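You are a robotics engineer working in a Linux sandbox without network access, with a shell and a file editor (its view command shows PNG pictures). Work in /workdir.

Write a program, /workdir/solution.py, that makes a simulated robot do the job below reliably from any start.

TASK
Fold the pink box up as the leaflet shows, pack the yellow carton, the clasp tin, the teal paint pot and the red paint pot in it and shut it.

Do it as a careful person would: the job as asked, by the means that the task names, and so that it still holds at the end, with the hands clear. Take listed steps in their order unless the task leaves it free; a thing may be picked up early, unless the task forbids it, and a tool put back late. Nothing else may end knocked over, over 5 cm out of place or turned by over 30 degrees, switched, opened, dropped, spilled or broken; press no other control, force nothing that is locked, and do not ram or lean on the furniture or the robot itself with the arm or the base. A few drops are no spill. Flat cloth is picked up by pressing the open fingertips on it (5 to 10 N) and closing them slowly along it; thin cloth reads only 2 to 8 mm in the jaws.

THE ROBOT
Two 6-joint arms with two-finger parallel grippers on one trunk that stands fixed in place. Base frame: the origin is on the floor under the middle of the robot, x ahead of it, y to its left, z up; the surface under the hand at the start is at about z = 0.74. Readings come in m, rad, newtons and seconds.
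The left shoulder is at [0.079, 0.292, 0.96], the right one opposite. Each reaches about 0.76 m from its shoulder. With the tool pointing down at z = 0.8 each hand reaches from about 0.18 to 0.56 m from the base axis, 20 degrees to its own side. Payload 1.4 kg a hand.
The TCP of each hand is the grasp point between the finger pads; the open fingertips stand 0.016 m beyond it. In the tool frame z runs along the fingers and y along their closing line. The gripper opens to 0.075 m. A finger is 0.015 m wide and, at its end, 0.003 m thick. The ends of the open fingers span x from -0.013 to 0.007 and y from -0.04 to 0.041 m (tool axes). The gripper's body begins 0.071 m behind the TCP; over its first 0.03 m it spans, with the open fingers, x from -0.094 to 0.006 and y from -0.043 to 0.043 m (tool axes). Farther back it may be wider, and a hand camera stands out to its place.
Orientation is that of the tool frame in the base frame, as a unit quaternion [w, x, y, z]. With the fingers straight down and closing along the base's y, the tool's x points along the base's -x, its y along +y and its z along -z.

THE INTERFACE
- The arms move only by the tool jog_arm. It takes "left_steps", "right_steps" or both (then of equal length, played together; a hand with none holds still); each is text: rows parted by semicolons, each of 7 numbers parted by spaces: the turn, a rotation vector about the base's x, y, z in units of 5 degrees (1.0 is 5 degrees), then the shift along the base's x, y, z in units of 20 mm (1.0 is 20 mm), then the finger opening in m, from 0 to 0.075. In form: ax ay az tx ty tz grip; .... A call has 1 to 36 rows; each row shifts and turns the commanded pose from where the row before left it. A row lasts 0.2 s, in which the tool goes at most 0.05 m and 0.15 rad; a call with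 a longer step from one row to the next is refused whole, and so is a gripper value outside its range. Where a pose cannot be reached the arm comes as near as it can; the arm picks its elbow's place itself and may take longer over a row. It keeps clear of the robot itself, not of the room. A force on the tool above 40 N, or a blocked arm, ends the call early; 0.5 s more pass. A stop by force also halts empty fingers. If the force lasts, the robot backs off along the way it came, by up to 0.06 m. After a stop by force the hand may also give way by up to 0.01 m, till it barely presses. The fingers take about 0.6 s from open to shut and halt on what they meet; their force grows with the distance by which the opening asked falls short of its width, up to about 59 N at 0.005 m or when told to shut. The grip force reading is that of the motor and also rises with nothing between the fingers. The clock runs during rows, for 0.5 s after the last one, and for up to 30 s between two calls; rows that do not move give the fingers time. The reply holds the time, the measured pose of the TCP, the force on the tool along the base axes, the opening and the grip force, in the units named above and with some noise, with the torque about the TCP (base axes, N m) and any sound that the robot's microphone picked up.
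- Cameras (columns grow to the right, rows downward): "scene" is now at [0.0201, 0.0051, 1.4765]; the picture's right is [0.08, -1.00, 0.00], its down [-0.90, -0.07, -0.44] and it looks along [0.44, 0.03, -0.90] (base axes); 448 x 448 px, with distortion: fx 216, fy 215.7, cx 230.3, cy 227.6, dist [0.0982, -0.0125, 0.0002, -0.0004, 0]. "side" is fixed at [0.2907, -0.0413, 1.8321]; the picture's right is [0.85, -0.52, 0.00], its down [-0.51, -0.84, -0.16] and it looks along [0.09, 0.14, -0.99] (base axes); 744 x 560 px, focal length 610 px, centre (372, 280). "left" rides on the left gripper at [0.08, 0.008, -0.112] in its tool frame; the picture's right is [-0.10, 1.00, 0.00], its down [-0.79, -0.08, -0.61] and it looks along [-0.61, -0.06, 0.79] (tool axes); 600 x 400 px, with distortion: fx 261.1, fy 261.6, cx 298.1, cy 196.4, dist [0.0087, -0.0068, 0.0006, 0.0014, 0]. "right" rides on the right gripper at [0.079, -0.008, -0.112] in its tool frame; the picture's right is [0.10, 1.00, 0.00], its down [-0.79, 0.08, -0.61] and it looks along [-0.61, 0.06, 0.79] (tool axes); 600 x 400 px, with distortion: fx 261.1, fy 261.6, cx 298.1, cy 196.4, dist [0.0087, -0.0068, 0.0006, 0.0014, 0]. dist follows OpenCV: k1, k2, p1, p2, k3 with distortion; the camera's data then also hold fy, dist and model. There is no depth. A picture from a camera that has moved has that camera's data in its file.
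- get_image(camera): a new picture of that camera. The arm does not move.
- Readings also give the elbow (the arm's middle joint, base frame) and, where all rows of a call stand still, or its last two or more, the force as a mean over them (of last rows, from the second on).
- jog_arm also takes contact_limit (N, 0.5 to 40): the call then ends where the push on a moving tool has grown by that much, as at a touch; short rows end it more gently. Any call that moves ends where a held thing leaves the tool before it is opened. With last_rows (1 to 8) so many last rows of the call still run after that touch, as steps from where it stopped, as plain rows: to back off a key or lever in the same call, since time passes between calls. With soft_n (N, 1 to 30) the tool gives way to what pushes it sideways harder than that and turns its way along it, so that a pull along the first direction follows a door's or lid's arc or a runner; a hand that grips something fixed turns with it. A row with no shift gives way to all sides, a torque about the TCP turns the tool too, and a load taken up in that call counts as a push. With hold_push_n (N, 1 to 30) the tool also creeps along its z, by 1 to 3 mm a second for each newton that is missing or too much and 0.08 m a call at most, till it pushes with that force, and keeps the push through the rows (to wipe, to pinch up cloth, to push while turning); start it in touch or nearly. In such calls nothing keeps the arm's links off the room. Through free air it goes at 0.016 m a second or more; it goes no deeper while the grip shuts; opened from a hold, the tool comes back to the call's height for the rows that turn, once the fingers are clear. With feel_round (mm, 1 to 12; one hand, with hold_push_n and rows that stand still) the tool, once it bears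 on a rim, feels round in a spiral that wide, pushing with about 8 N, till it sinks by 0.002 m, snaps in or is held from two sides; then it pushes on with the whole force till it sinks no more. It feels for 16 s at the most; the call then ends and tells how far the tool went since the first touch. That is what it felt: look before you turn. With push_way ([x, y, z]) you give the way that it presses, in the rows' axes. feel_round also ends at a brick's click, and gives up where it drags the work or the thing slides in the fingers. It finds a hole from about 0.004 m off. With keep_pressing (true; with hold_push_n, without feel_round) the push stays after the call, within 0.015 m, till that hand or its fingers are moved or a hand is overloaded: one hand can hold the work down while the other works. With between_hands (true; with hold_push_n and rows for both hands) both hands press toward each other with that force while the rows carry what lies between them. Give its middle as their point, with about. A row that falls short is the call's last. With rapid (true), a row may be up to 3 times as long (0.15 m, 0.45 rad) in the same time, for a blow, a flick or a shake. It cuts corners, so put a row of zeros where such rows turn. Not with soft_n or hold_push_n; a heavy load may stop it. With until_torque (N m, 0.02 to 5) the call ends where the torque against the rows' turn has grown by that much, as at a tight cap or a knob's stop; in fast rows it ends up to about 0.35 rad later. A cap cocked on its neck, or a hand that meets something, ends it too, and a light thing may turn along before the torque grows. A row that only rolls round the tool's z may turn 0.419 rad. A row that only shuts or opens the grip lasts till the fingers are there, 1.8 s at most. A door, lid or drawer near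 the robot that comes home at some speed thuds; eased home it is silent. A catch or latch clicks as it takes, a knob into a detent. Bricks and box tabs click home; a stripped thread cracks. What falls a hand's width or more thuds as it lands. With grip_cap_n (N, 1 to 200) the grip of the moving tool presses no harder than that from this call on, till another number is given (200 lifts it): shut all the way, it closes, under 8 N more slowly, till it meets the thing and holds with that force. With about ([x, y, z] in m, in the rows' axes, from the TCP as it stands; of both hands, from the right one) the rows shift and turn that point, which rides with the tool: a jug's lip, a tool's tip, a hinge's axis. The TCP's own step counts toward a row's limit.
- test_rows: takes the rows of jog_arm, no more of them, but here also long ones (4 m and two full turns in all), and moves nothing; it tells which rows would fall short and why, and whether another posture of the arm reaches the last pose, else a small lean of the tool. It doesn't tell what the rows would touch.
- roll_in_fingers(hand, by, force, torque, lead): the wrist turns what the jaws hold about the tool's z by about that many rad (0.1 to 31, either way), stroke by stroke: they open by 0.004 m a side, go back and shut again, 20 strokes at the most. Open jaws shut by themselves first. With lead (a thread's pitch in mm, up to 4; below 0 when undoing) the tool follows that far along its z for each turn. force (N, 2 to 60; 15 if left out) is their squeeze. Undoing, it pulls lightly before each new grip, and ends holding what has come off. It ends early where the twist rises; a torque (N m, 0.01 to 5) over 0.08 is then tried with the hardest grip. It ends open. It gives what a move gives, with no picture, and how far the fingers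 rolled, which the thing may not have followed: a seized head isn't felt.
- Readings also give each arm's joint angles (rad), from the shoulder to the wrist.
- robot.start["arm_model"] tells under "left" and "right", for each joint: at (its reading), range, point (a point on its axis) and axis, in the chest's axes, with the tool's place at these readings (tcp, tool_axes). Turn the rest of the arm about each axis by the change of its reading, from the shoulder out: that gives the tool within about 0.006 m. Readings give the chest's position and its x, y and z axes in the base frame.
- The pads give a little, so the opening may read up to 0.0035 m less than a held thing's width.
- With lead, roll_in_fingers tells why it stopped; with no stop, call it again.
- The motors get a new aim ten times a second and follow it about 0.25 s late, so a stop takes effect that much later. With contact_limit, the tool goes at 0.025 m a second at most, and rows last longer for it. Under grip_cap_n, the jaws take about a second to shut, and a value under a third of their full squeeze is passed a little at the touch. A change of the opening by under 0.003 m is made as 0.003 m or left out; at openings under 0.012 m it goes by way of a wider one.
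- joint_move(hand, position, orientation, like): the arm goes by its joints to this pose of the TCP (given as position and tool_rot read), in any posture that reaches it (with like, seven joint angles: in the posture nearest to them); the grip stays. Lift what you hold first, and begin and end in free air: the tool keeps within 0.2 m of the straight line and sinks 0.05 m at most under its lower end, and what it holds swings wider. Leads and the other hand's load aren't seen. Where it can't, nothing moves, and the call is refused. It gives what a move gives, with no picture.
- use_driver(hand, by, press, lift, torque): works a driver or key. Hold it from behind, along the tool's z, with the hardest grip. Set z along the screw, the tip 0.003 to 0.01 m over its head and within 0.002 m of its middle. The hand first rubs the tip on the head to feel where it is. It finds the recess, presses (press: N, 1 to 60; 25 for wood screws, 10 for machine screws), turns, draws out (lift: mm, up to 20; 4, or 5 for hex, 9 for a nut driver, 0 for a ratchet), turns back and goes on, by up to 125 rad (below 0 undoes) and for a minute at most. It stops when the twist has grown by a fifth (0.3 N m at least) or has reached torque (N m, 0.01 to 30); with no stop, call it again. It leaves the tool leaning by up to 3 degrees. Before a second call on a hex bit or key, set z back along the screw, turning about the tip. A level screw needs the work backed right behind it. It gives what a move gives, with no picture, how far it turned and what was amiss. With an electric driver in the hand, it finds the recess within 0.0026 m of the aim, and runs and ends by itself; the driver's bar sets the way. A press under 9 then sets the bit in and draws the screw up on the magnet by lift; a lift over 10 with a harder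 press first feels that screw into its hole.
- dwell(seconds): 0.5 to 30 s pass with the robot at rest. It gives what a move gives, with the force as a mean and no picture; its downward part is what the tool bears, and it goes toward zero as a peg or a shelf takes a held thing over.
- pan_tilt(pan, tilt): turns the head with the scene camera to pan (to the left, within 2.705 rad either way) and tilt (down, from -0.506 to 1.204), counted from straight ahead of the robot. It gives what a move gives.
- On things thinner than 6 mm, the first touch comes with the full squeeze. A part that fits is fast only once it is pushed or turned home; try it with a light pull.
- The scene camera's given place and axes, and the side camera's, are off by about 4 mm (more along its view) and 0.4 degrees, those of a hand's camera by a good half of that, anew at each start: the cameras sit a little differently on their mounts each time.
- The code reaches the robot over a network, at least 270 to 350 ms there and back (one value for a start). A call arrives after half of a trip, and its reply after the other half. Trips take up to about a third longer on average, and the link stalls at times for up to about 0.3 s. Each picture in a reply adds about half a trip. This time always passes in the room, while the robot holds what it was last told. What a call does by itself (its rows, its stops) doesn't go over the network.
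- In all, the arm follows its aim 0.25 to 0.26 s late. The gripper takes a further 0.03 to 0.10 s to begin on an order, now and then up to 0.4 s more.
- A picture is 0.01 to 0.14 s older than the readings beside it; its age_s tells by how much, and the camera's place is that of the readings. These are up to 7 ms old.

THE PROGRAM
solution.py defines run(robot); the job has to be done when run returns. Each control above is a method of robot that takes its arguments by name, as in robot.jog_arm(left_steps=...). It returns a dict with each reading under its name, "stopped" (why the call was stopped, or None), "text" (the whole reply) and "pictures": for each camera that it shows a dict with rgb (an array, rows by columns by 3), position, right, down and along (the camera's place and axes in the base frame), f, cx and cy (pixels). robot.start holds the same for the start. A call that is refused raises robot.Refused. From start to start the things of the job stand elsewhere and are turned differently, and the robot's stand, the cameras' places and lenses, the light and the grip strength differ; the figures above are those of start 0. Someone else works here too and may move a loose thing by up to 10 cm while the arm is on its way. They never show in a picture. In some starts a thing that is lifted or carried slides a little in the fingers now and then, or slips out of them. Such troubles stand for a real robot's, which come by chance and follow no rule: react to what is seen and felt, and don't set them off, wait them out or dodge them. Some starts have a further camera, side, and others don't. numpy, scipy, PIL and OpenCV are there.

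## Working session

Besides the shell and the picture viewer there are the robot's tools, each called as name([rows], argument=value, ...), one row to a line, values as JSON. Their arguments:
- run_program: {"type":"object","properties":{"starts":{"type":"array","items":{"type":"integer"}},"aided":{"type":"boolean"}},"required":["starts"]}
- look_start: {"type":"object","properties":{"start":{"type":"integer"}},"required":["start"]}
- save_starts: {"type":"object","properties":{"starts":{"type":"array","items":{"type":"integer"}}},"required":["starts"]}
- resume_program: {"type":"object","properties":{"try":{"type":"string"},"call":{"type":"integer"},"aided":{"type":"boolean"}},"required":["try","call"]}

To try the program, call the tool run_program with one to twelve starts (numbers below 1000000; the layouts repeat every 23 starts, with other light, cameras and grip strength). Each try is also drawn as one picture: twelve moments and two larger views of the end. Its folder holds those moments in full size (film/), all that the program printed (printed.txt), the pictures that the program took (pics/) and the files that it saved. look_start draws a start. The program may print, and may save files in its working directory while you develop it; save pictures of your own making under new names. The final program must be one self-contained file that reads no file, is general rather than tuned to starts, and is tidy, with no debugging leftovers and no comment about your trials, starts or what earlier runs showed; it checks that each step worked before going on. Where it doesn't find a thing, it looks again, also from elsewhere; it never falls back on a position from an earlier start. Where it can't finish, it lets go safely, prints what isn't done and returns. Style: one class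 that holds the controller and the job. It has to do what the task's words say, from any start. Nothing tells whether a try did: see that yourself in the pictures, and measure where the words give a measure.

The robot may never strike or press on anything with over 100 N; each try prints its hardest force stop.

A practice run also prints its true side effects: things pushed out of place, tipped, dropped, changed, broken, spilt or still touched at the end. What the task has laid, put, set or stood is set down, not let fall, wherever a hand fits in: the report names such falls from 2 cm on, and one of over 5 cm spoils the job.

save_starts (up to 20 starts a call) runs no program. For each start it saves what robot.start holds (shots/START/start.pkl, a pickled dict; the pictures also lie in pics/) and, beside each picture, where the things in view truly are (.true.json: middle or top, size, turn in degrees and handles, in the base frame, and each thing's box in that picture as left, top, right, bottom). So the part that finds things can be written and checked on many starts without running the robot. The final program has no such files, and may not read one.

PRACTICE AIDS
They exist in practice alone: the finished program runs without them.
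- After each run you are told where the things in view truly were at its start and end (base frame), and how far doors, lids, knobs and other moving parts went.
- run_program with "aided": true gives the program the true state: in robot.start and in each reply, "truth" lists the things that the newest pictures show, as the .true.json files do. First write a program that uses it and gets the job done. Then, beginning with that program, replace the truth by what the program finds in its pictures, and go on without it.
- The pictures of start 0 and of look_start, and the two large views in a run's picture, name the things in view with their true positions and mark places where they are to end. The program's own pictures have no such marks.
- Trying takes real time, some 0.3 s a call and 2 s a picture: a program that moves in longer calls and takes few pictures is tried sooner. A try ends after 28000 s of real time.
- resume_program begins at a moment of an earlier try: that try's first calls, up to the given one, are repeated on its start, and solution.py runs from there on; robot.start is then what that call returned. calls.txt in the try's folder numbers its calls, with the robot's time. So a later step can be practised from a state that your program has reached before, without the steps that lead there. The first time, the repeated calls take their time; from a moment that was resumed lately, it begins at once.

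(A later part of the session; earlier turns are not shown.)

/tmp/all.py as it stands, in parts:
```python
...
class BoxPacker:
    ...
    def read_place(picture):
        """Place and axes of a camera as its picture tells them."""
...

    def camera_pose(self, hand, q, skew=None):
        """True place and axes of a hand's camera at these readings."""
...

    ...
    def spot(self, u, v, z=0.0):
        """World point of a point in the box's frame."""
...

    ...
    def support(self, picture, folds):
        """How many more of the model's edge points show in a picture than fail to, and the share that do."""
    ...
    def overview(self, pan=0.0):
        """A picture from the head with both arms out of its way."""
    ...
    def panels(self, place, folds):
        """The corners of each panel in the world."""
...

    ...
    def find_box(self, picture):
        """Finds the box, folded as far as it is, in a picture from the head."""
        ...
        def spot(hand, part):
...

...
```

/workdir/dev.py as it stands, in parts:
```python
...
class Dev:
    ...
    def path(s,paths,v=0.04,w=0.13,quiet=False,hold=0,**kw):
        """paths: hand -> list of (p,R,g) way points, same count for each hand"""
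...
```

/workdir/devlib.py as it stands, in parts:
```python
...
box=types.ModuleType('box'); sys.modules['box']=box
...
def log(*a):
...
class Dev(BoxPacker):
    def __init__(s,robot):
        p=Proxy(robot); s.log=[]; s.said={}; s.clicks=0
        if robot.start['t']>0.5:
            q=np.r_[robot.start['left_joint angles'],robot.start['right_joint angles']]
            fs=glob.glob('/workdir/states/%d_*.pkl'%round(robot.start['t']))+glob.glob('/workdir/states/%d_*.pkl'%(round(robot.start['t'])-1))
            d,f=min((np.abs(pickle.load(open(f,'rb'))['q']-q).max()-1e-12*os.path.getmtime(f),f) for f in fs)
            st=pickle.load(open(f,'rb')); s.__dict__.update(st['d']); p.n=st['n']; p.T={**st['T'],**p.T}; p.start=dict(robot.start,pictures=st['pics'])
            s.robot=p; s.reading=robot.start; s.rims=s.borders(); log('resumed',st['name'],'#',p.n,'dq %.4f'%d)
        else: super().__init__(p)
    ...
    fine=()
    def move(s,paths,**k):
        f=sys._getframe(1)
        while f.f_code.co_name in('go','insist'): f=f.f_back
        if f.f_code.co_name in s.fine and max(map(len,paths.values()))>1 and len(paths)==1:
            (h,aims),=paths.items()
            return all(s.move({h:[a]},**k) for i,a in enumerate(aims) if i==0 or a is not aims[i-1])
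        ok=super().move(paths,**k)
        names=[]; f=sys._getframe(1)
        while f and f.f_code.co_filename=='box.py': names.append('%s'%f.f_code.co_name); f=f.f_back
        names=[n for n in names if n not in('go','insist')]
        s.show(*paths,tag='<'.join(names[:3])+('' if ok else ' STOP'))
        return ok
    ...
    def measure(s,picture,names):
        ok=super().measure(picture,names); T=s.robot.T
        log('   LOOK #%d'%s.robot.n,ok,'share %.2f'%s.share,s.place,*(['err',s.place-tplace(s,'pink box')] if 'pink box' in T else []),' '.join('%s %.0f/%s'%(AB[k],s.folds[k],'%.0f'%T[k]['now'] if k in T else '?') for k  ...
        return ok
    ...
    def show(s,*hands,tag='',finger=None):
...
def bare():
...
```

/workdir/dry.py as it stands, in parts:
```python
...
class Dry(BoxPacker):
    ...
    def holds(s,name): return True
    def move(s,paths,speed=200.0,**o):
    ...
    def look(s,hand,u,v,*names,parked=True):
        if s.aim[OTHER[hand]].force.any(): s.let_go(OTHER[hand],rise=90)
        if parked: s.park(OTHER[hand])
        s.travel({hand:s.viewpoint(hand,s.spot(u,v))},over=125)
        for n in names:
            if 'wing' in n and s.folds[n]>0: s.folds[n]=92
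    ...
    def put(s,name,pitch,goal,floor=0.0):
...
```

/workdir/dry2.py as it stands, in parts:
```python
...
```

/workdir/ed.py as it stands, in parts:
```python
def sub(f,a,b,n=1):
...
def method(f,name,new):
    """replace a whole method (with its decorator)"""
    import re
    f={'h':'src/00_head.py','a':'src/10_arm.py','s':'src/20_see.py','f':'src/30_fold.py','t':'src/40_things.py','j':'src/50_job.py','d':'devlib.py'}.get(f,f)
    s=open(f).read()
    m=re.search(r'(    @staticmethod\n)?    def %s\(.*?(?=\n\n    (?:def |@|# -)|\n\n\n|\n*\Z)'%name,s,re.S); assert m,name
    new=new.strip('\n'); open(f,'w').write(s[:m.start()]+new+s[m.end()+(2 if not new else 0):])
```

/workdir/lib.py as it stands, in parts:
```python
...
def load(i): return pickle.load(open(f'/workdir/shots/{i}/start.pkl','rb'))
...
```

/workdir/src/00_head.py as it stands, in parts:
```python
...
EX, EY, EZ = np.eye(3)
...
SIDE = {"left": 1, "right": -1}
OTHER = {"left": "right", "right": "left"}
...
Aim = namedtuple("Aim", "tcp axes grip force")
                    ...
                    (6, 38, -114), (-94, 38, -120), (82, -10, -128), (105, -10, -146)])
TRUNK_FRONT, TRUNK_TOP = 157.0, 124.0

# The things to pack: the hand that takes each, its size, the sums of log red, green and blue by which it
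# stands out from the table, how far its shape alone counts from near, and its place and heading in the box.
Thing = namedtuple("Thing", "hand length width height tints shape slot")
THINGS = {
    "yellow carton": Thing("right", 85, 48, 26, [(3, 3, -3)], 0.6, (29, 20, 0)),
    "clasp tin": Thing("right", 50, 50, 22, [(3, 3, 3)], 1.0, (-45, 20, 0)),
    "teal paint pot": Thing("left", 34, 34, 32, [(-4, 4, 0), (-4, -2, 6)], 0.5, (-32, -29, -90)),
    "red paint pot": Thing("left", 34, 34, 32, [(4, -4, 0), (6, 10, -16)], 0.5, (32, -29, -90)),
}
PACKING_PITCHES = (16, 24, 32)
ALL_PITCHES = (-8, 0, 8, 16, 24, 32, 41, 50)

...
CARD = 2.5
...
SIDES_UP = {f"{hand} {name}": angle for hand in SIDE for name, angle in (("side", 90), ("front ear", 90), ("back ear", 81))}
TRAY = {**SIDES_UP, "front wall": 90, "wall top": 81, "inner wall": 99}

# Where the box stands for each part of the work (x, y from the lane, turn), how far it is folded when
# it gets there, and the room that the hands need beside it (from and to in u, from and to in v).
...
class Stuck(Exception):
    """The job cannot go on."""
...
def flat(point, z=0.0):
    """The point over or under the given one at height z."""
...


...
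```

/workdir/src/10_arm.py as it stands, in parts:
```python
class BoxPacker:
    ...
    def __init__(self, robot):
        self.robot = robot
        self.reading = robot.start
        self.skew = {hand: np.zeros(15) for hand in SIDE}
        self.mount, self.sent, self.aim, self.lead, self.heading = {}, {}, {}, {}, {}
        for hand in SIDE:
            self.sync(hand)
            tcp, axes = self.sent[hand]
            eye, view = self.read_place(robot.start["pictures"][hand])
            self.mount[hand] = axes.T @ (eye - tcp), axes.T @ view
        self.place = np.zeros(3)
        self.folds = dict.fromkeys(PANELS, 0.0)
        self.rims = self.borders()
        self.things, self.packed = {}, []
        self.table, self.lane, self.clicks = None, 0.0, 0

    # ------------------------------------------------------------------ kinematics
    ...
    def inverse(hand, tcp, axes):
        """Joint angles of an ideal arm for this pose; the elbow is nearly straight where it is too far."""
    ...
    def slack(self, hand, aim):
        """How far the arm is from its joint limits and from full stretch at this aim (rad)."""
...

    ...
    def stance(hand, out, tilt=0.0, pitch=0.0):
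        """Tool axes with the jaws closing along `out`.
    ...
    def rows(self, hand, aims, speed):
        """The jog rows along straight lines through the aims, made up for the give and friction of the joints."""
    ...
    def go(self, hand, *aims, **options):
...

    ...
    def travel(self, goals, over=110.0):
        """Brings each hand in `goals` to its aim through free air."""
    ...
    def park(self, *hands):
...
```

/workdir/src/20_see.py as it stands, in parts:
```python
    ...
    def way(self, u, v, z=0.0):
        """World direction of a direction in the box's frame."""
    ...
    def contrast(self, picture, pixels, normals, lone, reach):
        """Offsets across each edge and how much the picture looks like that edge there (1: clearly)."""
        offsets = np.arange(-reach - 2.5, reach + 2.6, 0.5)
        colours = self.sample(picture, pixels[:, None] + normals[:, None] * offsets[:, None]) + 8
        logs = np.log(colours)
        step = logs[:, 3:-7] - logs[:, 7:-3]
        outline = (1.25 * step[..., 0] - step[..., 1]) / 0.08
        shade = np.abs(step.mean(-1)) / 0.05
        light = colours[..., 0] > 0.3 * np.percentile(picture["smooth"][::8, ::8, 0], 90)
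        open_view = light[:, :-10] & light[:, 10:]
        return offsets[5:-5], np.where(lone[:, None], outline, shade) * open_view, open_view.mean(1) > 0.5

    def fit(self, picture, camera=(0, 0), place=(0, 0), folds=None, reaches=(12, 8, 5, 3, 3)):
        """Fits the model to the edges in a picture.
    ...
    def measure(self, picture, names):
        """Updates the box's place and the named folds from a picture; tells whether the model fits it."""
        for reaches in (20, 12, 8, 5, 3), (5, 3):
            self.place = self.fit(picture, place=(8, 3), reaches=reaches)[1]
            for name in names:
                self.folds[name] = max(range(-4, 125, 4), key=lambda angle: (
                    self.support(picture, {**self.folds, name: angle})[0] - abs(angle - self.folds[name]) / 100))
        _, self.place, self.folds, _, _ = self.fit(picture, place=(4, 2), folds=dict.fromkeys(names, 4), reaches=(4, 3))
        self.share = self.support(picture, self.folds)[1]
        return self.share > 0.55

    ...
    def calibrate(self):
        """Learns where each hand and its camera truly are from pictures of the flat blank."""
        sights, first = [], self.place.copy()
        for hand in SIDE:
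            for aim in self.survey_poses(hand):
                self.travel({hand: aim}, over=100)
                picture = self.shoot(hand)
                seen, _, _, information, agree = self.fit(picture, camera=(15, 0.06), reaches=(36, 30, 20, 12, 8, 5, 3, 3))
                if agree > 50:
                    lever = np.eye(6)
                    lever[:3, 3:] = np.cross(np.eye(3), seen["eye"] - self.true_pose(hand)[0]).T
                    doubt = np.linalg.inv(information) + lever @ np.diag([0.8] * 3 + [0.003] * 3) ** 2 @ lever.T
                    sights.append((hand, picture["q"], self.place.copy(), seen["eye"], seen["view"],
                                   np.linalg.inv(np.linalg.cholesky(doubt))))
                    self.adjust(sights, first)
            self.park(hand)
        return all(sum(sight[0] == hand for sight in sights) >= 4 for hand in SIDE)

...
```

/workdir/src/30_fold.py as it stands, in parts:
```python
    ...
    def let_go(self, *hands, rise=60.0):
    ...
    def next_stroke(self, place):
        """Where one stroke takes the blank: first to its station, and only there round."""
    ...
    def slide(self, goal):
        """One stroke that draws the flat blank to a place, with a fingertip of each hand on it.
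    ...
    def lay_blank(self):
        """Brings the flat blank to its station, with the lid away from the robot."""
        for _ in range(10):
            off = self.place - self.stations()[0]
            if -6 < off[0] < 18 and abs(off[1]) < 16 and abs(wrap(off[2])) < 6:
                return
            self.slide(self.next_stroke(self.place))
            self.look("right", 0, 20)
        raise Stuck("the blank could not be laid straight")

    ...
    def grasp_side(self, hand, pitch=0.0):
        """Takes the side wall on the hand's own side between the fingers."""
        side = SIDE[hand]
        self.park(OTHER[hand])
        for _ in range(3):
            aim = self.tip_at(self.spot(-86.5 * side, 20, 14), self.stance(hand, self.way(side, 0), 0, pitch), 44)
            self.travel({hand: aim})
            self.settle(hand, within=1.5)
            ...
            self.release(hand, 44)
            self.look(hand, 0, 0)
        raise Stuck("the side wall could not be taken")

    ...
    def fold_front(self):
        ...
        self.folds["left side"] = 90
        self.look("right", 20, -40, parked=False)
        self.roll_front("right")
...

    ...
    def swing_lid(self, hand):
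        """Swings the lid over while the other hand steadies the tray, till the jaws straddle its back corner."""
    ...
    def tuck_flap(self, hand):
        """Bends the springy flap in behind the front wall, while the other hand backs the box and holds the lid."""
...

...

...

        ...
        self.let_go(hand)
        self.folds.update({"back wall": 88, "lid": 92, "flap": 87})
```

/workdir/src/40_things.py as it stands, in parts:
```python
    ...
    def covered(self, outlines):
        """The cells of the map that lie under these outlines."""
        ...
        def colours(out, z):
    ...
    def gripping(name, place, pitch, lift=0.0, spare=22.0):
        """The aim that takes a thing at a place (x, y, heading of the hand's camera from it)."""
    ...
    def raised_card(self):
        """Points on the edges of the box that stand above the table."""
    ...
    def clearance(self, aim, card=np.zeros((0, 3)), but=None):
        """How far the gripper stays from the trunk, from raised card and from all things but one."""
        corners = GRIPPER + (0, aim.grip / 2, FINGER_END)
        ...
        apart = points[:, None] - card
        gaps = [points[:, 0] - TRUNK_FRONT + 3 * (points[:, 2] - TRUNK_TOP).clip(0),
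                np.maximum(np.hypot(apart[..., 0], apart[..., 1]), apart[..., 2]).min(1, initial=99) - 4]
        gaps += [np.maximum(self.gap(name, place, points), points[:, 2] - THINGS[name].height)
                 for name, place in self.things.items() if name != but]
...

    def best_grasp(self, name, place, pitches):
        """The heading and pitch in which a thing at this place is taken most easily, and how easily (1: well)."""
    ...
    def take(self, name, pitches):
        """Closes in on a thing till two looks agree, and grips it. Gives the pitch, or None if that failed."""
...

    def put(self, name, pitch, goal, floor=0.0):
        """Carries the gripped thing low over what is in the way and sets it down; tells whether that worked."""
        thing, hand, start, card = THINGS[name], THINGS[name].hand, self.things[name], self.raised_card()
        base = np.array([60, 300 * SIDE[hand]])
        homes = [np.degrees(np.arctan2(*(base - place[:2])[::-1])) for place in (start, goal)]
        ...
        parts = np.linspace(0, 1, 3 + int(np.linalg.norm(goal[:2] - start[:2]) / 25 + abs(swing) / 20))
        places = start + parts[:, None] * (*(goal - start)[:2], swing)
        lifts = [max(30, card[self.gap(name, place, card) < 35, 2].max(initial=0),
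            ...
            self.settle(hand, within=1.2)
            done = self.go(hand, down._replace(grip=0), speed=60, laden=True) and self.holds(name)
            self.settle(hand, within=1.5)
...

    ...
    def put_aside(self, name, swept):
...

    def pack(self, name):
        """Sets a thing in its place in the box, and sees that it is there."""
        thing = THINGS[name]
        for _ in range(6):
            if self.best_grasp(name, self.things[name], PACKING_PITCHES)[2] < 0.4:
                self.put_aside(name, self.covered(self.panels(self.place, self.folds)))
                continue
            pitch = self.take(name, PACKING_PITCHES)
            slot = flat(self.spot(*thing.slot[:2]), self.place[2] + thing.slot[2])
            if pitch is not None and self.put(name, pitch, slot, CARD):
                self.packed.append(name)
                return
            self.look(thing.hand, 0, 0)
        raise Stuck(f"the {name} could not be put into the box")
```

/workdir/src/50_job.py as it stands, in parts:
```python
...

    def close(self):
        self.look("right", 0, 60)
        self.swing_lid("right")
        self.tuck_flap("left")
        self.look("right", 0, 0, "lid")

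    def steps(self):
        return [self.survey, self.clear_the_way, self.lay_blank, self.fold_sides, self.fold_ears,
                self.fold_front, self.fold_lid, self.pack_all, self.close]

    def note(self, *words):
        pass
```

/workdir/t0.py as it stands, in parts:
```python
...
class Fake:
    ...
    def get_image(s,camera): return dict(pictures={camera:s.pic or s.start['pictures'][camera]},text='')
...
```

View /workdir/v/m.png

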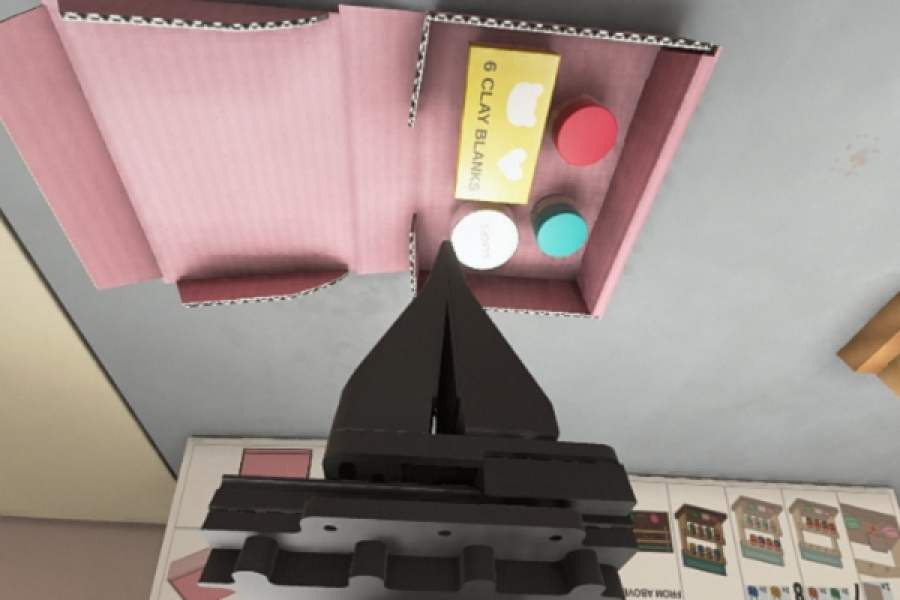

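```bash
cd /workdir; sed -n '345,356p' runs/053_start33/log.txt | cut -c1-220; python - <<'EOF'
from devlib import *
D=pickle.load(open('runs/052_start33/reach.pkl','rb')); b=bare()
out=[]
for x,y,h,p,sl,cl,text in D:
    hand='left' if y>0 else 'right'
    name='teal paint pot' if y>0 else 'clasp tin'
    best=1e9
    for lift in (0,60):
        aim=b.gripping(name,(x,y,h),p,lift)
        corners = GRIPPER + (0, aim.grip / 2, FINGER_END)
        pts = aim.tcp + np.vstack([corners, corners * (1, -1, 1)]) @ aim.axes.T
        r=np.hypot(pts[:,0]-60,pts[:,1]-300*SIDE[hand]); k=r.argmin()
        if r[k]<best: best=r[k]; z=pts[k,2]
    if cl>0: out.append((round(best),round(z),round(float(cl)),round(float(sl),2),x,y,h,p,'OK' if 'every' in text else text[30:110]))
for o in sorted(out)[:45]: print(*o)
EOF
```

```text
#363 t728 settle<put<pack r tip [-45.9  20.6  64.5] err [-0.1  0.6  0.7] F [6 8 0] w49  | 405 101 1 y180 t0
#364 t730 put<pack<pack_all r tip [-45.6  19.9  10.4] err [ 0.4 -0.   1.8] F [2 4 3] w49  | 405 101 1 y180 t0
#365 t731 settle<put<pack r tip [-46.1  20.3  10.3] err [-0.2  0.2  1.7] F [-1  0  5] w49  | 405 101 1 y180 t0
#366 t732 settle<put<pack r tip [-47.2  18.8  10.2] err [-1.2 -1.2  1.6] F [-1 -1  4] w49  | 405 101 1 y180 t0
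#367 t734 settle<put<pack r tip [-47.8  19.8   9.6] err [-1.7 -0.1  1. ] F [6 5 5] w49  | 405 101 1 y180 t0
#368 t735 release<put<pack r tip [-47.9  19.6   9.7] err [-1.8 -0.3  1.1] F [3 5 4] w49  | 405 101 1 y180 t0
#369 t736 release<put<pack r tip [-46.6  20.1   7.5] err [-0.6  0.2 -1. ] F [2 2 3] w59  | 405 101 1 y180 t0
#370 t737 release<put<pack r tip [-44.8  22.4  73.1] err [ 1.1  2.4 -5.4] F [ 1  1 -2] w59  | 405 101 1 y180 t0
#371 t742 travel<park<take r tip [141.5 383.2 263.1] err [-2.4 -0.6 -1.8] F [-2 -1  2] w59  | 405 101 1 y180 t0
   >> #372 left hand out of reach, approached as far as the arm can: row 5 (row 5: the arm would meet the robot's body; short by 0.015 m and 0.052 rad)
#372 t744 travel<take<put_aside STOP l tip [ 190.3 -154.4  120.9] err [0. 0. 0.] F [ 0 -1  2] w56  | 405 101 1 y180 t0
Traceback (most recent call last):
68 172 31 0.53 207 249 165 -8 OK
72 172 6 0.51 207 249 135 -8 w 2 (row 2: the arm would meet the robot's body; short by 0.04 m and 0.0 rad; no
80 172 31 0.49 207 249 195 -8 OK
82 172 54 0.59 230 320 195 -8 OK
84 172 54 0.58 230 320 165 -8 OK
85 172 24 0.58 200 400 195 -8 OK
100 172 29 0.54 230 320 225 -8 OK
101 124 3 0.31 230 320 255 8 OK
103 75 6 0.4 207 249 225 -8 w 2 (row 2: the arm would meet the robot's body; short by 0.041 m and 0.0 rad; n
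103 124 3 0.3 230 320 105 8 OK
104 159 0 0.13 230 320 285 24 w 2 (row 2: the arm would meet the robot's body; short by 0.025 m and 0.0 rad; n
108 126 14 0.39 230 320 105 -8 OK
116 126 14 0.45 230 320 255 -8 OK
117 172 24 0.51 200 400 165 -8 OK
118 172 29 0.51 230 320 135 -8 OK
152 172 24 0.76 200 120 165 -8 OK
172 126 24 0.68 200 120 195 -8 OK
```

```bash
cd /workdir; cat > /tmp/e.py <<'EOF'
from ed import *
sub('h','TRUNK_FRONT, TRUNK_TOP = 157.0, 124.0','TRUNK_FRONT, TRUNK_TOP, SHOULDER_RADIUS = 157.0, 124.0, 75.0')
sub('h','ALL_PITCHES = (-8, 0, 8, 16, 24, 32, 41, 50)','ALL_PITCHES = (-24, -16, -8, 0, 8, 16, 24, 32, 41, 50)')
sub('h','''# stands out from the table, how far its shape alone counts from near, and its place and heading in the box.
Thing = namedtuple("Thing", "hand length width height tints shape slot")''','''# stands out from the table, how far its shape alone counts from near, its place and heading in the box,
# and how far beside that place it comes down. The lid's wings need the room along the side walls.
Thing = namedtuple("Thing", "hand length width height tints shape slot beside")''')
sub('h','0.6, (29, 20, 0))','0.6, (24.5, 20, 0), 0)')
sub('h','1.0, (-45, 20, 0))','1.0, (-43.5, 20, 0), -6)')
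sub('h','(-32, -29, -90))','(-32, -29, -90), 0)')
sub('h','(32, -29, -90))','(32, -29, -90), 0)')
sub('a','''        self.table, self.lane, self.clicks = None, 0.0, 0''','''        self.table, self.lane, self.clicks = None, 0.0, 0
        self.glare = dict.fromkeys(SIDE, 0.0)''')
method('s','shoot','''
    @staticmethod
    def burnt(picture):
        """The share of a picture that is plain white."""
        return (picture["rgb"][::4, ::4].min(-1) > 245).mean()

    def shoot(self, camera):
        """A new picture, with the camera's place `eye` and its axes `view` in the world frame.

        The exposure wavers, so a picture that is burnt out is taken again.
        """
        pictures = []
        while len(pictures) < 4 and all(self.burnt(picture) > 0.15 for picture in pictures):
            pictures.append(dict(self.robot.get_image(camera=camera)["pictures"][camera]))
        picture = min(pictures, key=self.burnt)
        eye, view = self.read_place(picture)
        if camera in SIDE:
            axes = view @ self.mount[camera][1].T
            picture["q"] = self.inverse(camera, eye - axes @ self.mount[camera][0], axes)
            eye, view = self.camera_pose(camera, picture["q"])
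        picture.update(eye=eye, view=view, smooth=cv2.GaussianBlur(picture["rgb"].astype(np.float32), (0, 0), 0.7))
        return picture
''')
sub('s','''        open_view = light[:, :-10] & light[:, 10:]
        return offsets[5:-5], np.where(lone[:, None], outline, shade) * open_view, open_view.mean(1) > 0.5''','''        open_view = light[:, :-10] & light[:, 10:]
        in_view = (open_view.mean(1) > 0.5) & (colours.min((1, 2)) < 248)
        return offsets[5:-5], np.where(lone[:, None], outline, shade) * open_view, in_view''')
method('s','viewpoint','''
    def viewpoint(self, hand, point, height):
        """An aim from which the hand's camera sees a point of the table from above, clear of the fingers."""
        for pitch in range(-10, 41, 5):
            axes = self.stance(hand, EY, pitch=pitch)
            eye = flat(point, height) - EX * height * np.tan(np.radians(pitch + 19))
            aim = Aim(eye - axes @ self.mount[hand][0], axes, 0.0, np.zeros(3))
            if self.slack(hand, aim) > 0.1:
                break
        return aim._replace(tcp=np.maximum(aim.tcp, (250, -np.inf, height - 140)))
''')
method('s','look','''
    def glance(self, hand, u, v, names=(), guesses=({},), height=270.0):
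        """Looks at the box from over one of its points; updates its place and the named folds if the model fits.

        `guesses` are the folds from which the search begins.
        """
        place, folds = self.place.copy(), dict(self.folds)
        self.travel({hand: self.viewpoint(hand, self.spot(u, v), height)}, over=125 if len(guesses) < 2 else 230)
        picture, fits = self.shoot(hand), [(0.55, place, folds)]
        for guess in guesses:
            self.place, self.folds = place.copy(), {**folds, **guess}
            fits.append((self.measure(picture, names), self.place, self.folds))
        share, self.place, self.folds = max(fits, key=lambda fit: fit[0])
        return share > 0.55

    def look(self, u, v, *names, guesses=({},)):
        """Glances with the clearer camera; if that fails, from the head, with the other hand, and from lower down."""
        for hand in SIDE:
            if self.aim[hand].force.any():
                self.let_go(hand, rise=90)
        best = "right" if self.glare["right"] < self.glare["left"] + 0.05 else "left"
        for attempt, (hand, height) in enumerate([(best, 270), (best, 270), (OTHER[best], 270), (best, 225), (OTHER[best], 225)]):
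            if attempt == 1:
                self.find_box(self.overview())
            self.park(OTHER[hand])
            if self.glance(hand, u, v, names, guesses, height):
                return
        raise Stuck("the box does not look as it should")
''')
sub('s','''from a picture; tells whether the model fits it."""''','''from a picture; gives the share of its edges that show."""''')
sub('s','''        self.share = self.support(picture, self.folds)[1]
        return self.share > 0.55''','''        return self.support(picture, self.folds)[1]''')
sub('s','''                picture = self.shoot(hand)
                seen, _''','''                picture = self.shoot(hand)
                self.glare[hand] += (self.burnt(picture) - self.glare[hand]) / 5
                seen, _''')
sub('d',"""log('   LOOK #%d'%s.robot.n,ok,'share %.2f'%s.share,""","""log('   LOOK #%d'%s.robot.n,'share %.2f'%ok,""")
sub('d',"s.robot=p; s.reading","s.__dict__.setdefault('glare',dict.fromkeys(SIDE,0.0)); s.robot=p; s.reading")
sub('d',"def move(s,paths,**k):","def move(s,paths,*a,**k):")
sub('d',"ok=super().move(paths,**k)","ok=super().move(paths,*a,**k)")
sub('f','self.look("right", 20, -40, parked=False)','self.glance("right", 20, -40)')
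sub('f','self.look("right", ','self.look(',0)
sub('f','self.look(hand, 0, 0)','self.look(0, 0)')
sub('t','''        gaps = [points[:, 0] - TRUNK_FRONT + 3 * (points[:, 2] - TRUNK_TOP).clip(0),
''','''        gaps = [points[:, 0] - TRUNK_FRONT + 3 * (points[:, 2] - TRUNK_TOP).clip(0),
                np.hypot(points[:, 0] - 60, np.abs(points[:, 1]) - 300) - SHOULDER_RADIUS,
''')
sub('t','''from the trunk, from raised card''','''from the robot, from raised card''')
sub('t','''    def put(self, name, pitch, goal, floor=0.0):
        """Carries the gripped thing low over what is in the way and sets it down; tells whether that worked."""
        thing, hand, start, card = THINGS[name], THINGS[name].hand, self.things[name], self.raised_card()
''','''    def put(self, name, pitch, goal, floor=0.0, beside=np.zeros(3)):
        """Carries the gripped thing low over what is in the way and sets it down; tells whether that worked."""
        hand, start, card = THINGS[name].hand, self.things[name], self.raised_card()
''')
sub('t','''(*(goal - start)[:2], swing)''','''(*(goal + beside - start)[:2], swing)''')
sub('t','''            done = self.go(hand, down._replace(grip=0), speed=60, laden=True) and self.holds(name)''','''            lowering = [down._replace(tcp=down.tcp + shift, grip=0) for shift in (beside + 10 * EZ, 0)]
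            done = self.go(hand, *lowering, speed=60, laden=True) and self.holds(name)''')
method('t','pack','''
    def pack(self, name):
        """Sets a thing in its place in the box."""
        thing = THINGS[name]
        for _ in range(6):
            if self.best_grasp(name, self.things[name], PACKING_PITCHES)[2] < 0.4:
                self.put_aside(name, self.covered(self.panels(self.place, self.folds)))
                continue
            self.look(0, 0)
            pitch = self.take(name, PACKING_PITCHES)
            slot = flat(self.spot(*thing.slot[:2]), self.place[2] + thing.slot[2])
            if pitch is not None and self.put(name, pitch, slot, CARD, self.way(thing.beside, 0)):
                self.packed.append(name)
                return
        raise Stuck(f"the {name} could not be put into the box")
''')
sub('h','''TRAY = {**SIDES_UP, "front wall": 90, "wall top": 81, "inner wall": 99}
''','''TRAY = {**SIDES_UP, "front wall": 90, "wall top": 81, "inner wall": 99}
SHUT, AJAR = {"back wall": 88, "lid": 93, "flap": 86}, {"back wall": 45, "lid": 42, "flap": 55}
''')
sub('f','''        self.folds.update({"back wall": 88, "lid": 92, "flap": 87})''','''        self.folds.update(SHUT)''')
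method('j','close','''
    def close(self):
        """Shuts the lid; it stays down by itself only with its flap inside the front wall."""
        self.look(0, 60)
        for _ in range(3):
            self.swing_lid("right")
            self.tuck_flap("left")
            self.look(0, 0, "back wall", "lid", guesses=(SHUT, AJAR))
            if self.folds["back wall"] + self.folds["lid"] > 170:
                return
        raise Stuck("the lid would not stay shut")
''')
EOF
python /tmp/e.py; cat dry.py; python dry2.py 2>&1 | cut -c1-250
```

```text
"""kinematic dry run: no physics, perfect sight"""
import sys,pickle,collections
from devlib import *
import box
from t_layouts import truth
class Fake:
    def __init__(s,st): s.start=st
class Dry(BoxPacker):
    def __init__(s,layout=1,lane=None):
        st=pickle.load(open(f'shots/{layout}/start.pkl','rb')); super().__init__(Fake(st)); s.low=collections.defaultdict(lambda:[9,None]); s.trunk=collections.defaultdict(lambda:999)
        T=truth(layout); tp=lambda k:np.array([T[k]['centre'][0]*1e3,T[k]['centre'][1]*1e3,T[k]['yaw']])
        s.place=tp('pink box'); s.things={k:tp(k) for k in THINGS}; s.dur=0; s.ev=[]; s.width={h:75 for h in SIDE}
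    def true_pose(s,hand,q=None,skew=None):
        if q is None and hand in s.aim: return s.aim[hand].tcp,s.aim[hand].axes
        return super().true_pose(hand,q,skew)
    def holds(s,name): return True
    def move(s,paths,speed=200.0,**o):
        names=[]; f=sys._getframe(1)
        while f and f.f_code.co_filename=='box.py': names.append(f.f_code.co_name); f=f.f_back
        tag='<'.join([n for n in names if n not in('go','insist','travel','press','let_go','settle','release')][:2])
        n=0
        for h,aims in paths.items():
            rows=s.rows(h,aims,speed); n=max(n,len(rows))
            for r in rows:
                sl=s.slack(h,r[1])
                if sl<s.low[tag,h][0]: s.low[tag,h]=[sl,s.joints(h,r[1])]
                s.trunk[tag,h]=min(s.trunk[tag,h],margin(r[1],h))
            _,s.aim[h],s.sent[h],s.heading[h]=rows[-1]
        s.dur+=n*.2+.9; s.clicks=2
        return True
    def look(s,hand,u,v,*names,parked=True):
        if s.aim[OTHER[hand]].force.any(): s.let_go(OTHER[hand],rise=90)
        if parked: s.park(OTHER[hand])
        s.travel({hand:s.viewpoint(hand,s.spot(u,v))},over=125)
        for n in names:
            if 'wing' in n and s.folds[n]>0: s.folds[n]=92
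    def shoot(s,c): return None
    def match(s,p,name,exp,*a): return exp.copy(),1.0
    def seek_things(s): s.ev.append('seek')
    def put(s,name,pitch,goal,floor=0.0):
        s.ev.append('%s p%d %s>%s'%(name[:4],pitch,s.things[name].round().astype(int),goal.round().astype(int))); return super().put(name,pitch,goal,floor)
    def report(s,lim=0.08):
        for k,(sl,q) in s.low.items():
            if sl<lim or s.trunk[k]<5: print('    ',k,'slack %.2f'%sl,np.round(q,2).tolist(),'trunk %.0f'%s.trunk[k])
if __name__=='__main__':
    for lane in (-35,0,40):
        d=Dry(1); d.lane=lane; d.park(*SIDE); d.low.clear(); d.place=d.stations()[0].astype(float)+(40,30,30); print('lane',lane)
        d.things={}
        for f in d.lay_blank,d.fold_sides,d.fold_ears,d.fold_front,d.fold_lid: f()
        d.things={'yellow carton':np.array([350,lane-260,0.]),'clasp tin':np.array([450,lane-260,0]),'teal paint pot':np.array([350,lane+260,0]),'red paint pot':np.array([450,lane+260,0])}
        d.pack_all(); d.close(); d.report(); print(d.dur,d.ev)
Traceback (most recent call last):
  File "/workdir/dry2.py", line 6, in <module>
    d=Dry(n%23); d.table=table; d.place=place; d.things={k:np.array(v) for k,v in things.items()}; d.choose_lane(); d.park(*SIDE); d.low.clear(); sw=d.swept(); t0=dict(d.things)
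                                                                                                                    ~~~~~~^^^^^^^
  File "box.py", line 374, in park
    self.travel(goals, over=130)
    ~~~~~~~~~~~^^^^^^^^^^^^^^^^^
  File "box.py", line 342, in travel
    arrived = self.move({hand: self.route(hand, goal, over) for hand, goal in goals.items()})
  File "/workdir/dry.py", line 28, in move
    _,s.aim[h],s.sent[h],s.heading[h]=rows[-1]
    ^^^^^^^^^^^^^^^^^^^^^^^^^^^^^^^^^
ValueError: too many values to unpack (expected 4)
```

```bash
cd /workdir; cat > /tmp/e.py <<'EOF'
from ed import *
sub('dry.py','_,s.aim[h],s.sent[h],s.heading[h]=rows[-1]','_,s.aim[h],s.sent[h],s.heading[h],_=rows[-1]')
sub('dry.py','''    def look(s,hand,u,v,*names,parked=True):
        if s.aim[OTHER[hand]].force.any(): s.let_go(OTHER[hand],rise=90)
        if parked: s.park(OTHER[hand])
        s.travel({hand:s.viewpoint(hand,s.spot(u,v))},over=125)
        for n in names:
            if 'wing' in n and s.folds[n]>0: s.folds[n]=92
''','''    def measure(s,p,names):
        for n in names:
            if 'wing' in n and s.folds[n]>0: s.folds[n]=92
        return 0.9
''')
sub('dry.py','def put(s,name,pitch,goal,floor=0.0):','def put(s,name,pitch,goal,*a):')
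sub('dry.py','super().put(name,pitch,goal,floor)','super().put(name,pitch,goal,*a)')
sub('dry.py',"d=Dry(1); d.lane=lane;","d=Dry(1); d.glare['right']=float(len(sys.argv)>1); d.lane=lane;")
EOF
python /tmp/e.py; python dry2.py 2>&1 | cut -c1-250; python dry.py left | cut -c1-200
```

```text
0 | lane -2 cpu 1.3 | yell p16 [ 318 -308 -180]>[ 376   38 -180] | clas p24 [ 546 -284 -180]>[ 444   38 -180] | teal p24 [ 390  268 -180]>[ 432   87 -270] | red  p24 [274 267 120]>[ 368   87 -270]
2 | lane -35 cpu 1.2 | yell p24 [ 330 -404 -180]>[ 376    5 -180] | clas p24 [ 530 -368  165]>[ 444    5 -180] | teal p24 [318 148 105]>[ 432   54 -270] | red  p24 [426 232 165]>[ 368   54 -270]
3 | lane 40 cpu 1.0 | yell p24 [ 342 -344 -180]>[ 376   80 -180] | clas p24 [ 534 -236 -165]>[ 444   80 -180] | teal p24 [ 544  340 -180]>[ 432  129 -270] | red  p24 [ 384  372 -165]>[ 368  129 -270]
4 | lane -2 cpu 1.6 | yell p24 [ 342 -392 -180]>[ 376   38 -180] | clas p24 [ 330 -284 -180]>[ 444   38 -180] | teal p24 [ 288  302 -120]>[ 432   87 -270] | red  p24 [ 438  328 -180]>[ 368   87 -270]
6 | lane -35 cpu 1.3 | yell p8 [ 278 -298  147]>[ 354 -320 -180] | yell p24 [ 354 -320 -180]>[ 376    5 -180] | clas p24 [ 546 -320 -180]>[ 444    5 -180] | teal p24 [ 534  256 -180]>[ 432   54 -270] | red  p24 [284 164 120]>[ 368   54 -270]
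10 | lane 40 cpu 1.5 | yell p24 [ 558 -260 -180]>[ 376   80 -180] | clas p24 [ 330 -248 -165]>[ 444   80 -180] | teal p-8 [ 206  258 -150]>[ 342  232 -180] | teal p16 [ 342  232 -180]>[ 432  129 -270] | red  p24 [ 317  348 -150]>[ 368  129 -270]
12 | lane -10 cpu 1.3 | yell p24 [ 342 -392 -180]>[ 376   30 -180] | clas p24 [ 330 -296 -180]>[ 444   30 -180] | teal p24 [ 379  335 -180]>[ 432   79 -270] | red  p24 [ 402  256 -180]>[ 368   79 -270]
15 | lane 40 cpu 1.0 | yell p24 [ 330 -260 -180]>[ 376   80 -180] | clas p24 [ 534 -236 -165]>[ 444   80 -180] | teal p24 [ 352  354 -165]>[ 432  129 -270] | red  p24 [ 418  408 -165]>[ 368  129 -270]
16 | lane 0 cpu 1.7 | yell p16 [ 318 -308 -180]>[ 376   40 -180] | clas p24 [ 390 -392  165]>[ 444   40 -180] | teal p24 [ 510  292 -180]>[ 432   89 -270] | red  p24 [ 354  280 -180]>[ 368   89 -270]
18 | lane 2 cpu 1.4 | yell p24 [ 342 -380 -180]>[ 376   42 -180] | clas p41 [ 688 -194 -165]>[ 534 -224 -120] | clas p16 [ 534 -224 -180]>[ 444   42 -180] | teal p24 [ 522  292 -180]>[ 432   91 -270] | red  p24 [390 249 165]>[ 368   91 -270]
20 | lane -35 cpu 1.2 | yell p24 [ 354 -428 -180]>[ 376    5 -180] | clas p24 [ 552 -314 -180]>[ 444    5 -180] | teal p24 [438 244 165]>[ 432   54 -270] | red  p24 [ 522  256 -180]>[ 368   54 -270]
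21 | lane -35 cpu 1.1 | yell p24 [ 558 -332 -180]>[ 376    5 -180] | clas p16 [ 324 -312 -180]>[ 444    5 -180] | teal p24 [264 158 105]>[ 432   54 -270] | red  p24 [ 510  256 -180]>[ 368   54 -270]
lane -35
     ('glance<look', 'left') slack -0.17 [0.65, 0.92, 0.52, 1.7, 1.57, 0.65] trunk 211
     ('roll_front<fold_front', 'right') slack 0.02 [0.31, -0.29, 2.71, 0.37, 1.1, -2.03] trunk 20
525.8000000000005 ['seek', 'yell p32 [ 350 -295 -180]>[ 376    5 -180]', 'clas p24 [ 450 -295  120]>[ 444    5 -180]', 'teal p24 [350 225 165]>[ 432   54 -270]', 'red  p24 [450 225 165]>[ 368   54 -27
lane 0
     ('glance<look', 'left') slack -0.28 [0.55, 0.99, 0.41, 1.81, 1.53, 0.55] trunk 211
527.4000000000007 ['seek', 'yell p32 [ 350 -260 -180]>[ 376   40 -180]', 'clas p24 [ 450 -260  120]>[ 444   40 -180]', 'teal p24 [350 260 165]>[ 432   89 -270]', 'red  p24 [ 450  260 -180]>[ 368   89 
lane 40
     ('glance<look', 'left') slack -0.14 [0.48, 0.82, 0.73, 1.67, 1.53, 0.48] trunk 211
528.0000000000006 ['seek', 'yell p32 [ 350 -220 -180]>[ 376   80 -180]', 'clas p24 [ 450 -220 -105]>[ 444   80 -180]', 'teal p24 [ 350  300 -180]>[ 432  129 -270]', 'red  p24 [ 450  300 -180]>[ 368  1
```

```bash
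cd /workdir; cat > solution.py <<'EOF'
import sys; sys.path.insert(0,'/workdir')
from devlib import *
class D(Dev):
    def move(s,paths,*a,**k):
        if sys._getframe(1).f_code.co_name=='slide' and len(paths['left'])>3:
            for i in range(len(paths['left'])):
                super().move({h:[p[i]] for h,p in paths.items()},*a,**k)
            return True
        return super().move(paths,*a,**k)
def run(robot):
    d=D(robot); g=d.next_stroke(d.place); log(d.place,g); d.slide(g)
EOF
```

```text
(no output)
```

resume_program(try="053_start43", call=90, aided=true)

```text
start 43: the program ran to its end; ended at 177 s after 14 calls; force stops 0; side effects: none; picture: runs/057_start43/film.png
truly, at the start (base frame, m): pink box middle [0.438, -0.089, 0.741], turned -101.0 degrees; yellow carton middle [0.438, -0.274, 0.753], turned -158.0 degrees; pink box inside top [0.44, -0.089, 0.743], turned -101.0 degrees; clasp tin middle [0.557, -0.315, 0.751], turned -36.0 degrees; teal paint pot middle [0.574, 0.114, 0.756], turned 104.0 degrees; red paint pot middle [0.61, 0.053, 0.756], turned 150.0 degrees; price tag middle [0.425, 0.42, 0.765], turned -90.0 degrees; pink clay dish middle [0.34, 0.464, 0.751], turned -90.0 degrees; card holder middle [0.425, 0.42, 0.747], turned -90.0 degrees; stepped side panel middle [0.55, 0.458, 0.854], turned -90.0 degrees; green clay dish middle [0.34, 0.376, 0.751], turned -90.0 degrees; green cat key ring middle [0.33, 0.587, 0.773], turned -90.0 degrees; blue bear key ring middle [0.39, 0.587, 0.773], turned -90.0 degrees; stepped side panel middle [0.55, 0.382, 0.854], turned -90.0 degrees; folded t-shirt middle [0.45, -0.613, 0.771], turned -89.0 degrees; folded t-shirt middle [0.441, -0.61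, 0.75], turned -91.0 degrees
truly, at the end (base frame, m): pink box middle [0.413, -0.07, 0.742], turned -96.0 degrees; yellow carton middle [0.361, -0.428, 0.753], turned 180.0 degrees; pink box inside top [0.415, -0.07, 0.743], turned -96.0 degrees; clasp tin middle [0.557, -0.315, 0.751], turned -36.0 degrees; teal paint pot middle [0.448, 0.242, 0.756], turned 103.0 degrees; red paint pot middle [0.529, 0.254, 0.756], turned 179.0 degrees; pink box left front ear middle [0.329, 0.049, 0.742], turned to 0.4 degrees (shut 90.0, open 0.0); pink box lid middle [0.595, -0.09, 0.741], turned to 0.2 degrees (shut 90.0, open 0.0); pink box right lid wing middle [0.587, -0.188, 0.742], turned to 0.3 degrees (shut 90.0, open 0.0); pink box left side middle [0.425, 0.039, 0.742], turned to -0.2 degrees (shut 90.0, open 0.0); pink box back wall middle [0.507, -0.08, 0.742], turned to -0.2 degrees (shut 90.0, open 0.0); pink box right back ear middle [0.494, -0.188, 0.742], turned to 0.2 degrees (shut 90.0, open 0.0); pink box lid flap middle [0.679, -0.099, 0.742], turned to 0.3 degrees (shut 90.0, open 0.0); pink box front wall middle [0.319, -0.06, 0.742], turned to 0.0 degrees (shut 90.0, open 0.0); pink box left lid wing middle [0.609, 0.009, 0.742], turned to 0.1 degrees (shut 90.0, open 0.0); pink box left back ear middle [0.518, 0.028, 0.742], turned to 0.5 degrees (shut 90.0, open 0.0)
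truly, parts that move: pink box right front ear turns from 90 (shut) to 0 (open) degrees: -0 at the start, -0 to -0 on the way, -0 at the end; pink box right side turns from 90 (shut) to 0 (open) degrees: 0 at the start, 0 to 0 on the way, 0 at the end; pink box inner wall turns from 90 (shut) to 0 (open) degrees: 0 at the start, 0 to 0 on the way, 0 at the end; pink box wall top turns from 90 (shut) to 0 (open) degrees: -0 at the start, -0 to -0 on the way, -0 at the end; pink box front wall turns from 90 (shut) to 0 (open) degrees: -0 at the start, -0 to 0.1 on the way, 0 at the end; pink box left front ear turns from 90 (shut) to 0 (open) degrees: -0 at the start, -0 to 0.4 on the way, 0.4 at the end; pink box left side turns from 90 (shut) to 0 (open) degrees: 0 at the start, -0.2 to 0 on the way, -0.2 at the end; pink box back wall turns from 90 (shut) to 0 (open) degrees: -0 at the start, -0.2 to -0 on the way, -0.2 at the end
```

```bash
cd /workdir; cut -c1-220 runs/057_start43/log.txt; ls runs/057_start43/film | head -20
```

```text
resumed clear_the_way # 90 dq -0.0018
[ 433.   -87.3 -100.7] [372. -35. -90.]
#91 t161  l tip [-108.     0.6   13.5] err [-0.   0.6  1. ] F [1 0 3] w0 r tip [ 98.  194.8  13.8] err [-0.  -0.2  1.3] F [0 1 1] w0  | 438 -89 1 y-101 t0
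#92 t163  l tip [-109.2   -1.    -0. ] err [-1.1 -1.  -2.5] F [ 0 -3 12] w0 r tip [ 98.9 196.2   1.7] err [ 0.9  1.1 -0.9] F [-1 -1 11] w0  | 438 -89 1 y-101 t0
#93 t164  l tip [-109.    -4.7   -1. ] err [-1.  -4.5 -3.5] F [ 2  5 13] w0 r tip [ 82.1 187.4   0.7] err [-15.   -7.2  -1.7] F [ 3 -3 13] w0  | 438 -89 1 y-101 t0
#94 t165  l tip [-110.1   -6.9   -0.5] err [ 1.8  2.  -3.1] F [3 7 9] w0 r tip [ 79.4 186.    1.3] err [-10.2  -3.5  -1.2] F [ 2  5 10] w0  | 437 -88 1 y-101 t0
#95 t166  l tip [-114.2  -17.    -0.3] err [ 1.6  0.9 -2.9] F [ 3  8 10] w0 r tip [ 73.4 181.    1.6] err [-8.6 -3.2 -0.9] F [2 6 8] w0  | 432 -84 2 y-100 t0
#96 t167  l tip [-118.3  -26.7   -0.4] err [ 1.5  0.3 -2.9] F [3 8 9] w0 r tip [ 66.7 175.6   1.7] err [-7.6 -3.2 -0.8] F [ 2  4 10] w0  | 426 -81 1 y-99 t0
#97 t168  l tip [-122.7  -36.4   -0.1] err [ 0.9 -0.3 -2.7] F [4 7 8] w0 r tip [ 59.3 170.8   1.7] err [-7.4 -2.6 -0.8] F [ 2  3 10] w0  | 421 -76 2 y-97 t0
#98 t169  l tip [-126.1  -44.9   -0.6] err [ 1.3  0.1 -3.1] F [4 7 8] w0 r tip [ 44.3 161.    1.9] err [-14.1  -6.7  -0.6] F [-1  2  9] w0  | 417 -72 1 y-96 t0
#99 t170  l tip [-130.2  -52.9    0.1] err [ 1.   1.  -2.5] F [3 7 7] w0 r tip [ 31.9 152.8   1.7] err [-18.4  -9.3  -0.8] F [-2  3 10] w0  | 416 -72 1 y-96 t0
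#100 t172  l tip [-133.4  -61.6   -0.3] err [ 1.6  1.2 -2.9] F [3 7 8] w0 r tip [ 24.1 146.2   1.9] err [-18.3 -10.2  -0.5] F [ 0  3 10] w0  | 416 -72 2 y-96 t0
#101 t173  l tip [-137.5  -70.5   -0.3] err [ 1.2  1.2 -2.9] F [3 7 8] w0 r tip [ 16.7 141.    1.9] err [-17.8  -9.8  -0.5] F [-2  3  9] w0  | 415 -71 2 y-96 t0
#102 t174  l tip [-141.8  -79.8   -0.3] err [ 0.7  0.9 -2.8] F [4 7 7] w0 r tip [  8.  135.6   1.8] err [-18.7  -9.6  -0.7] F [ 0  0 10] w0  | 414 -70 2 y-96 t0
#103 t175  l tip [-148.3  -94.7   -2.3] err [-1.9 -4.9 -4.7] F [3 7 6] w0 r tip [ -0.2 130.2   2. ] err [-18.9  -9.3  -0.5] F [-1  2 10] w0  | 413 -70 2 y-96 t0
#104 t176  l tip [-147.4  -90.8   60.2] err [-1.2 -1.1 -2.3] F [ 0  0 -4] w0 r tip [ 18.3 139.8  62.9] err [-1.7 -0.3  0.5] F [ 0  0 -3] w0  | 413 -70 2 y-96 t0
00_0s.png
01_15s.png
02_26s.png
03_47s.png
04_63s.png
05_77s.png
06_92s.png
07_104s.png
08_118s.png
09_140s.png
10_161s.png
11_177s.png
```

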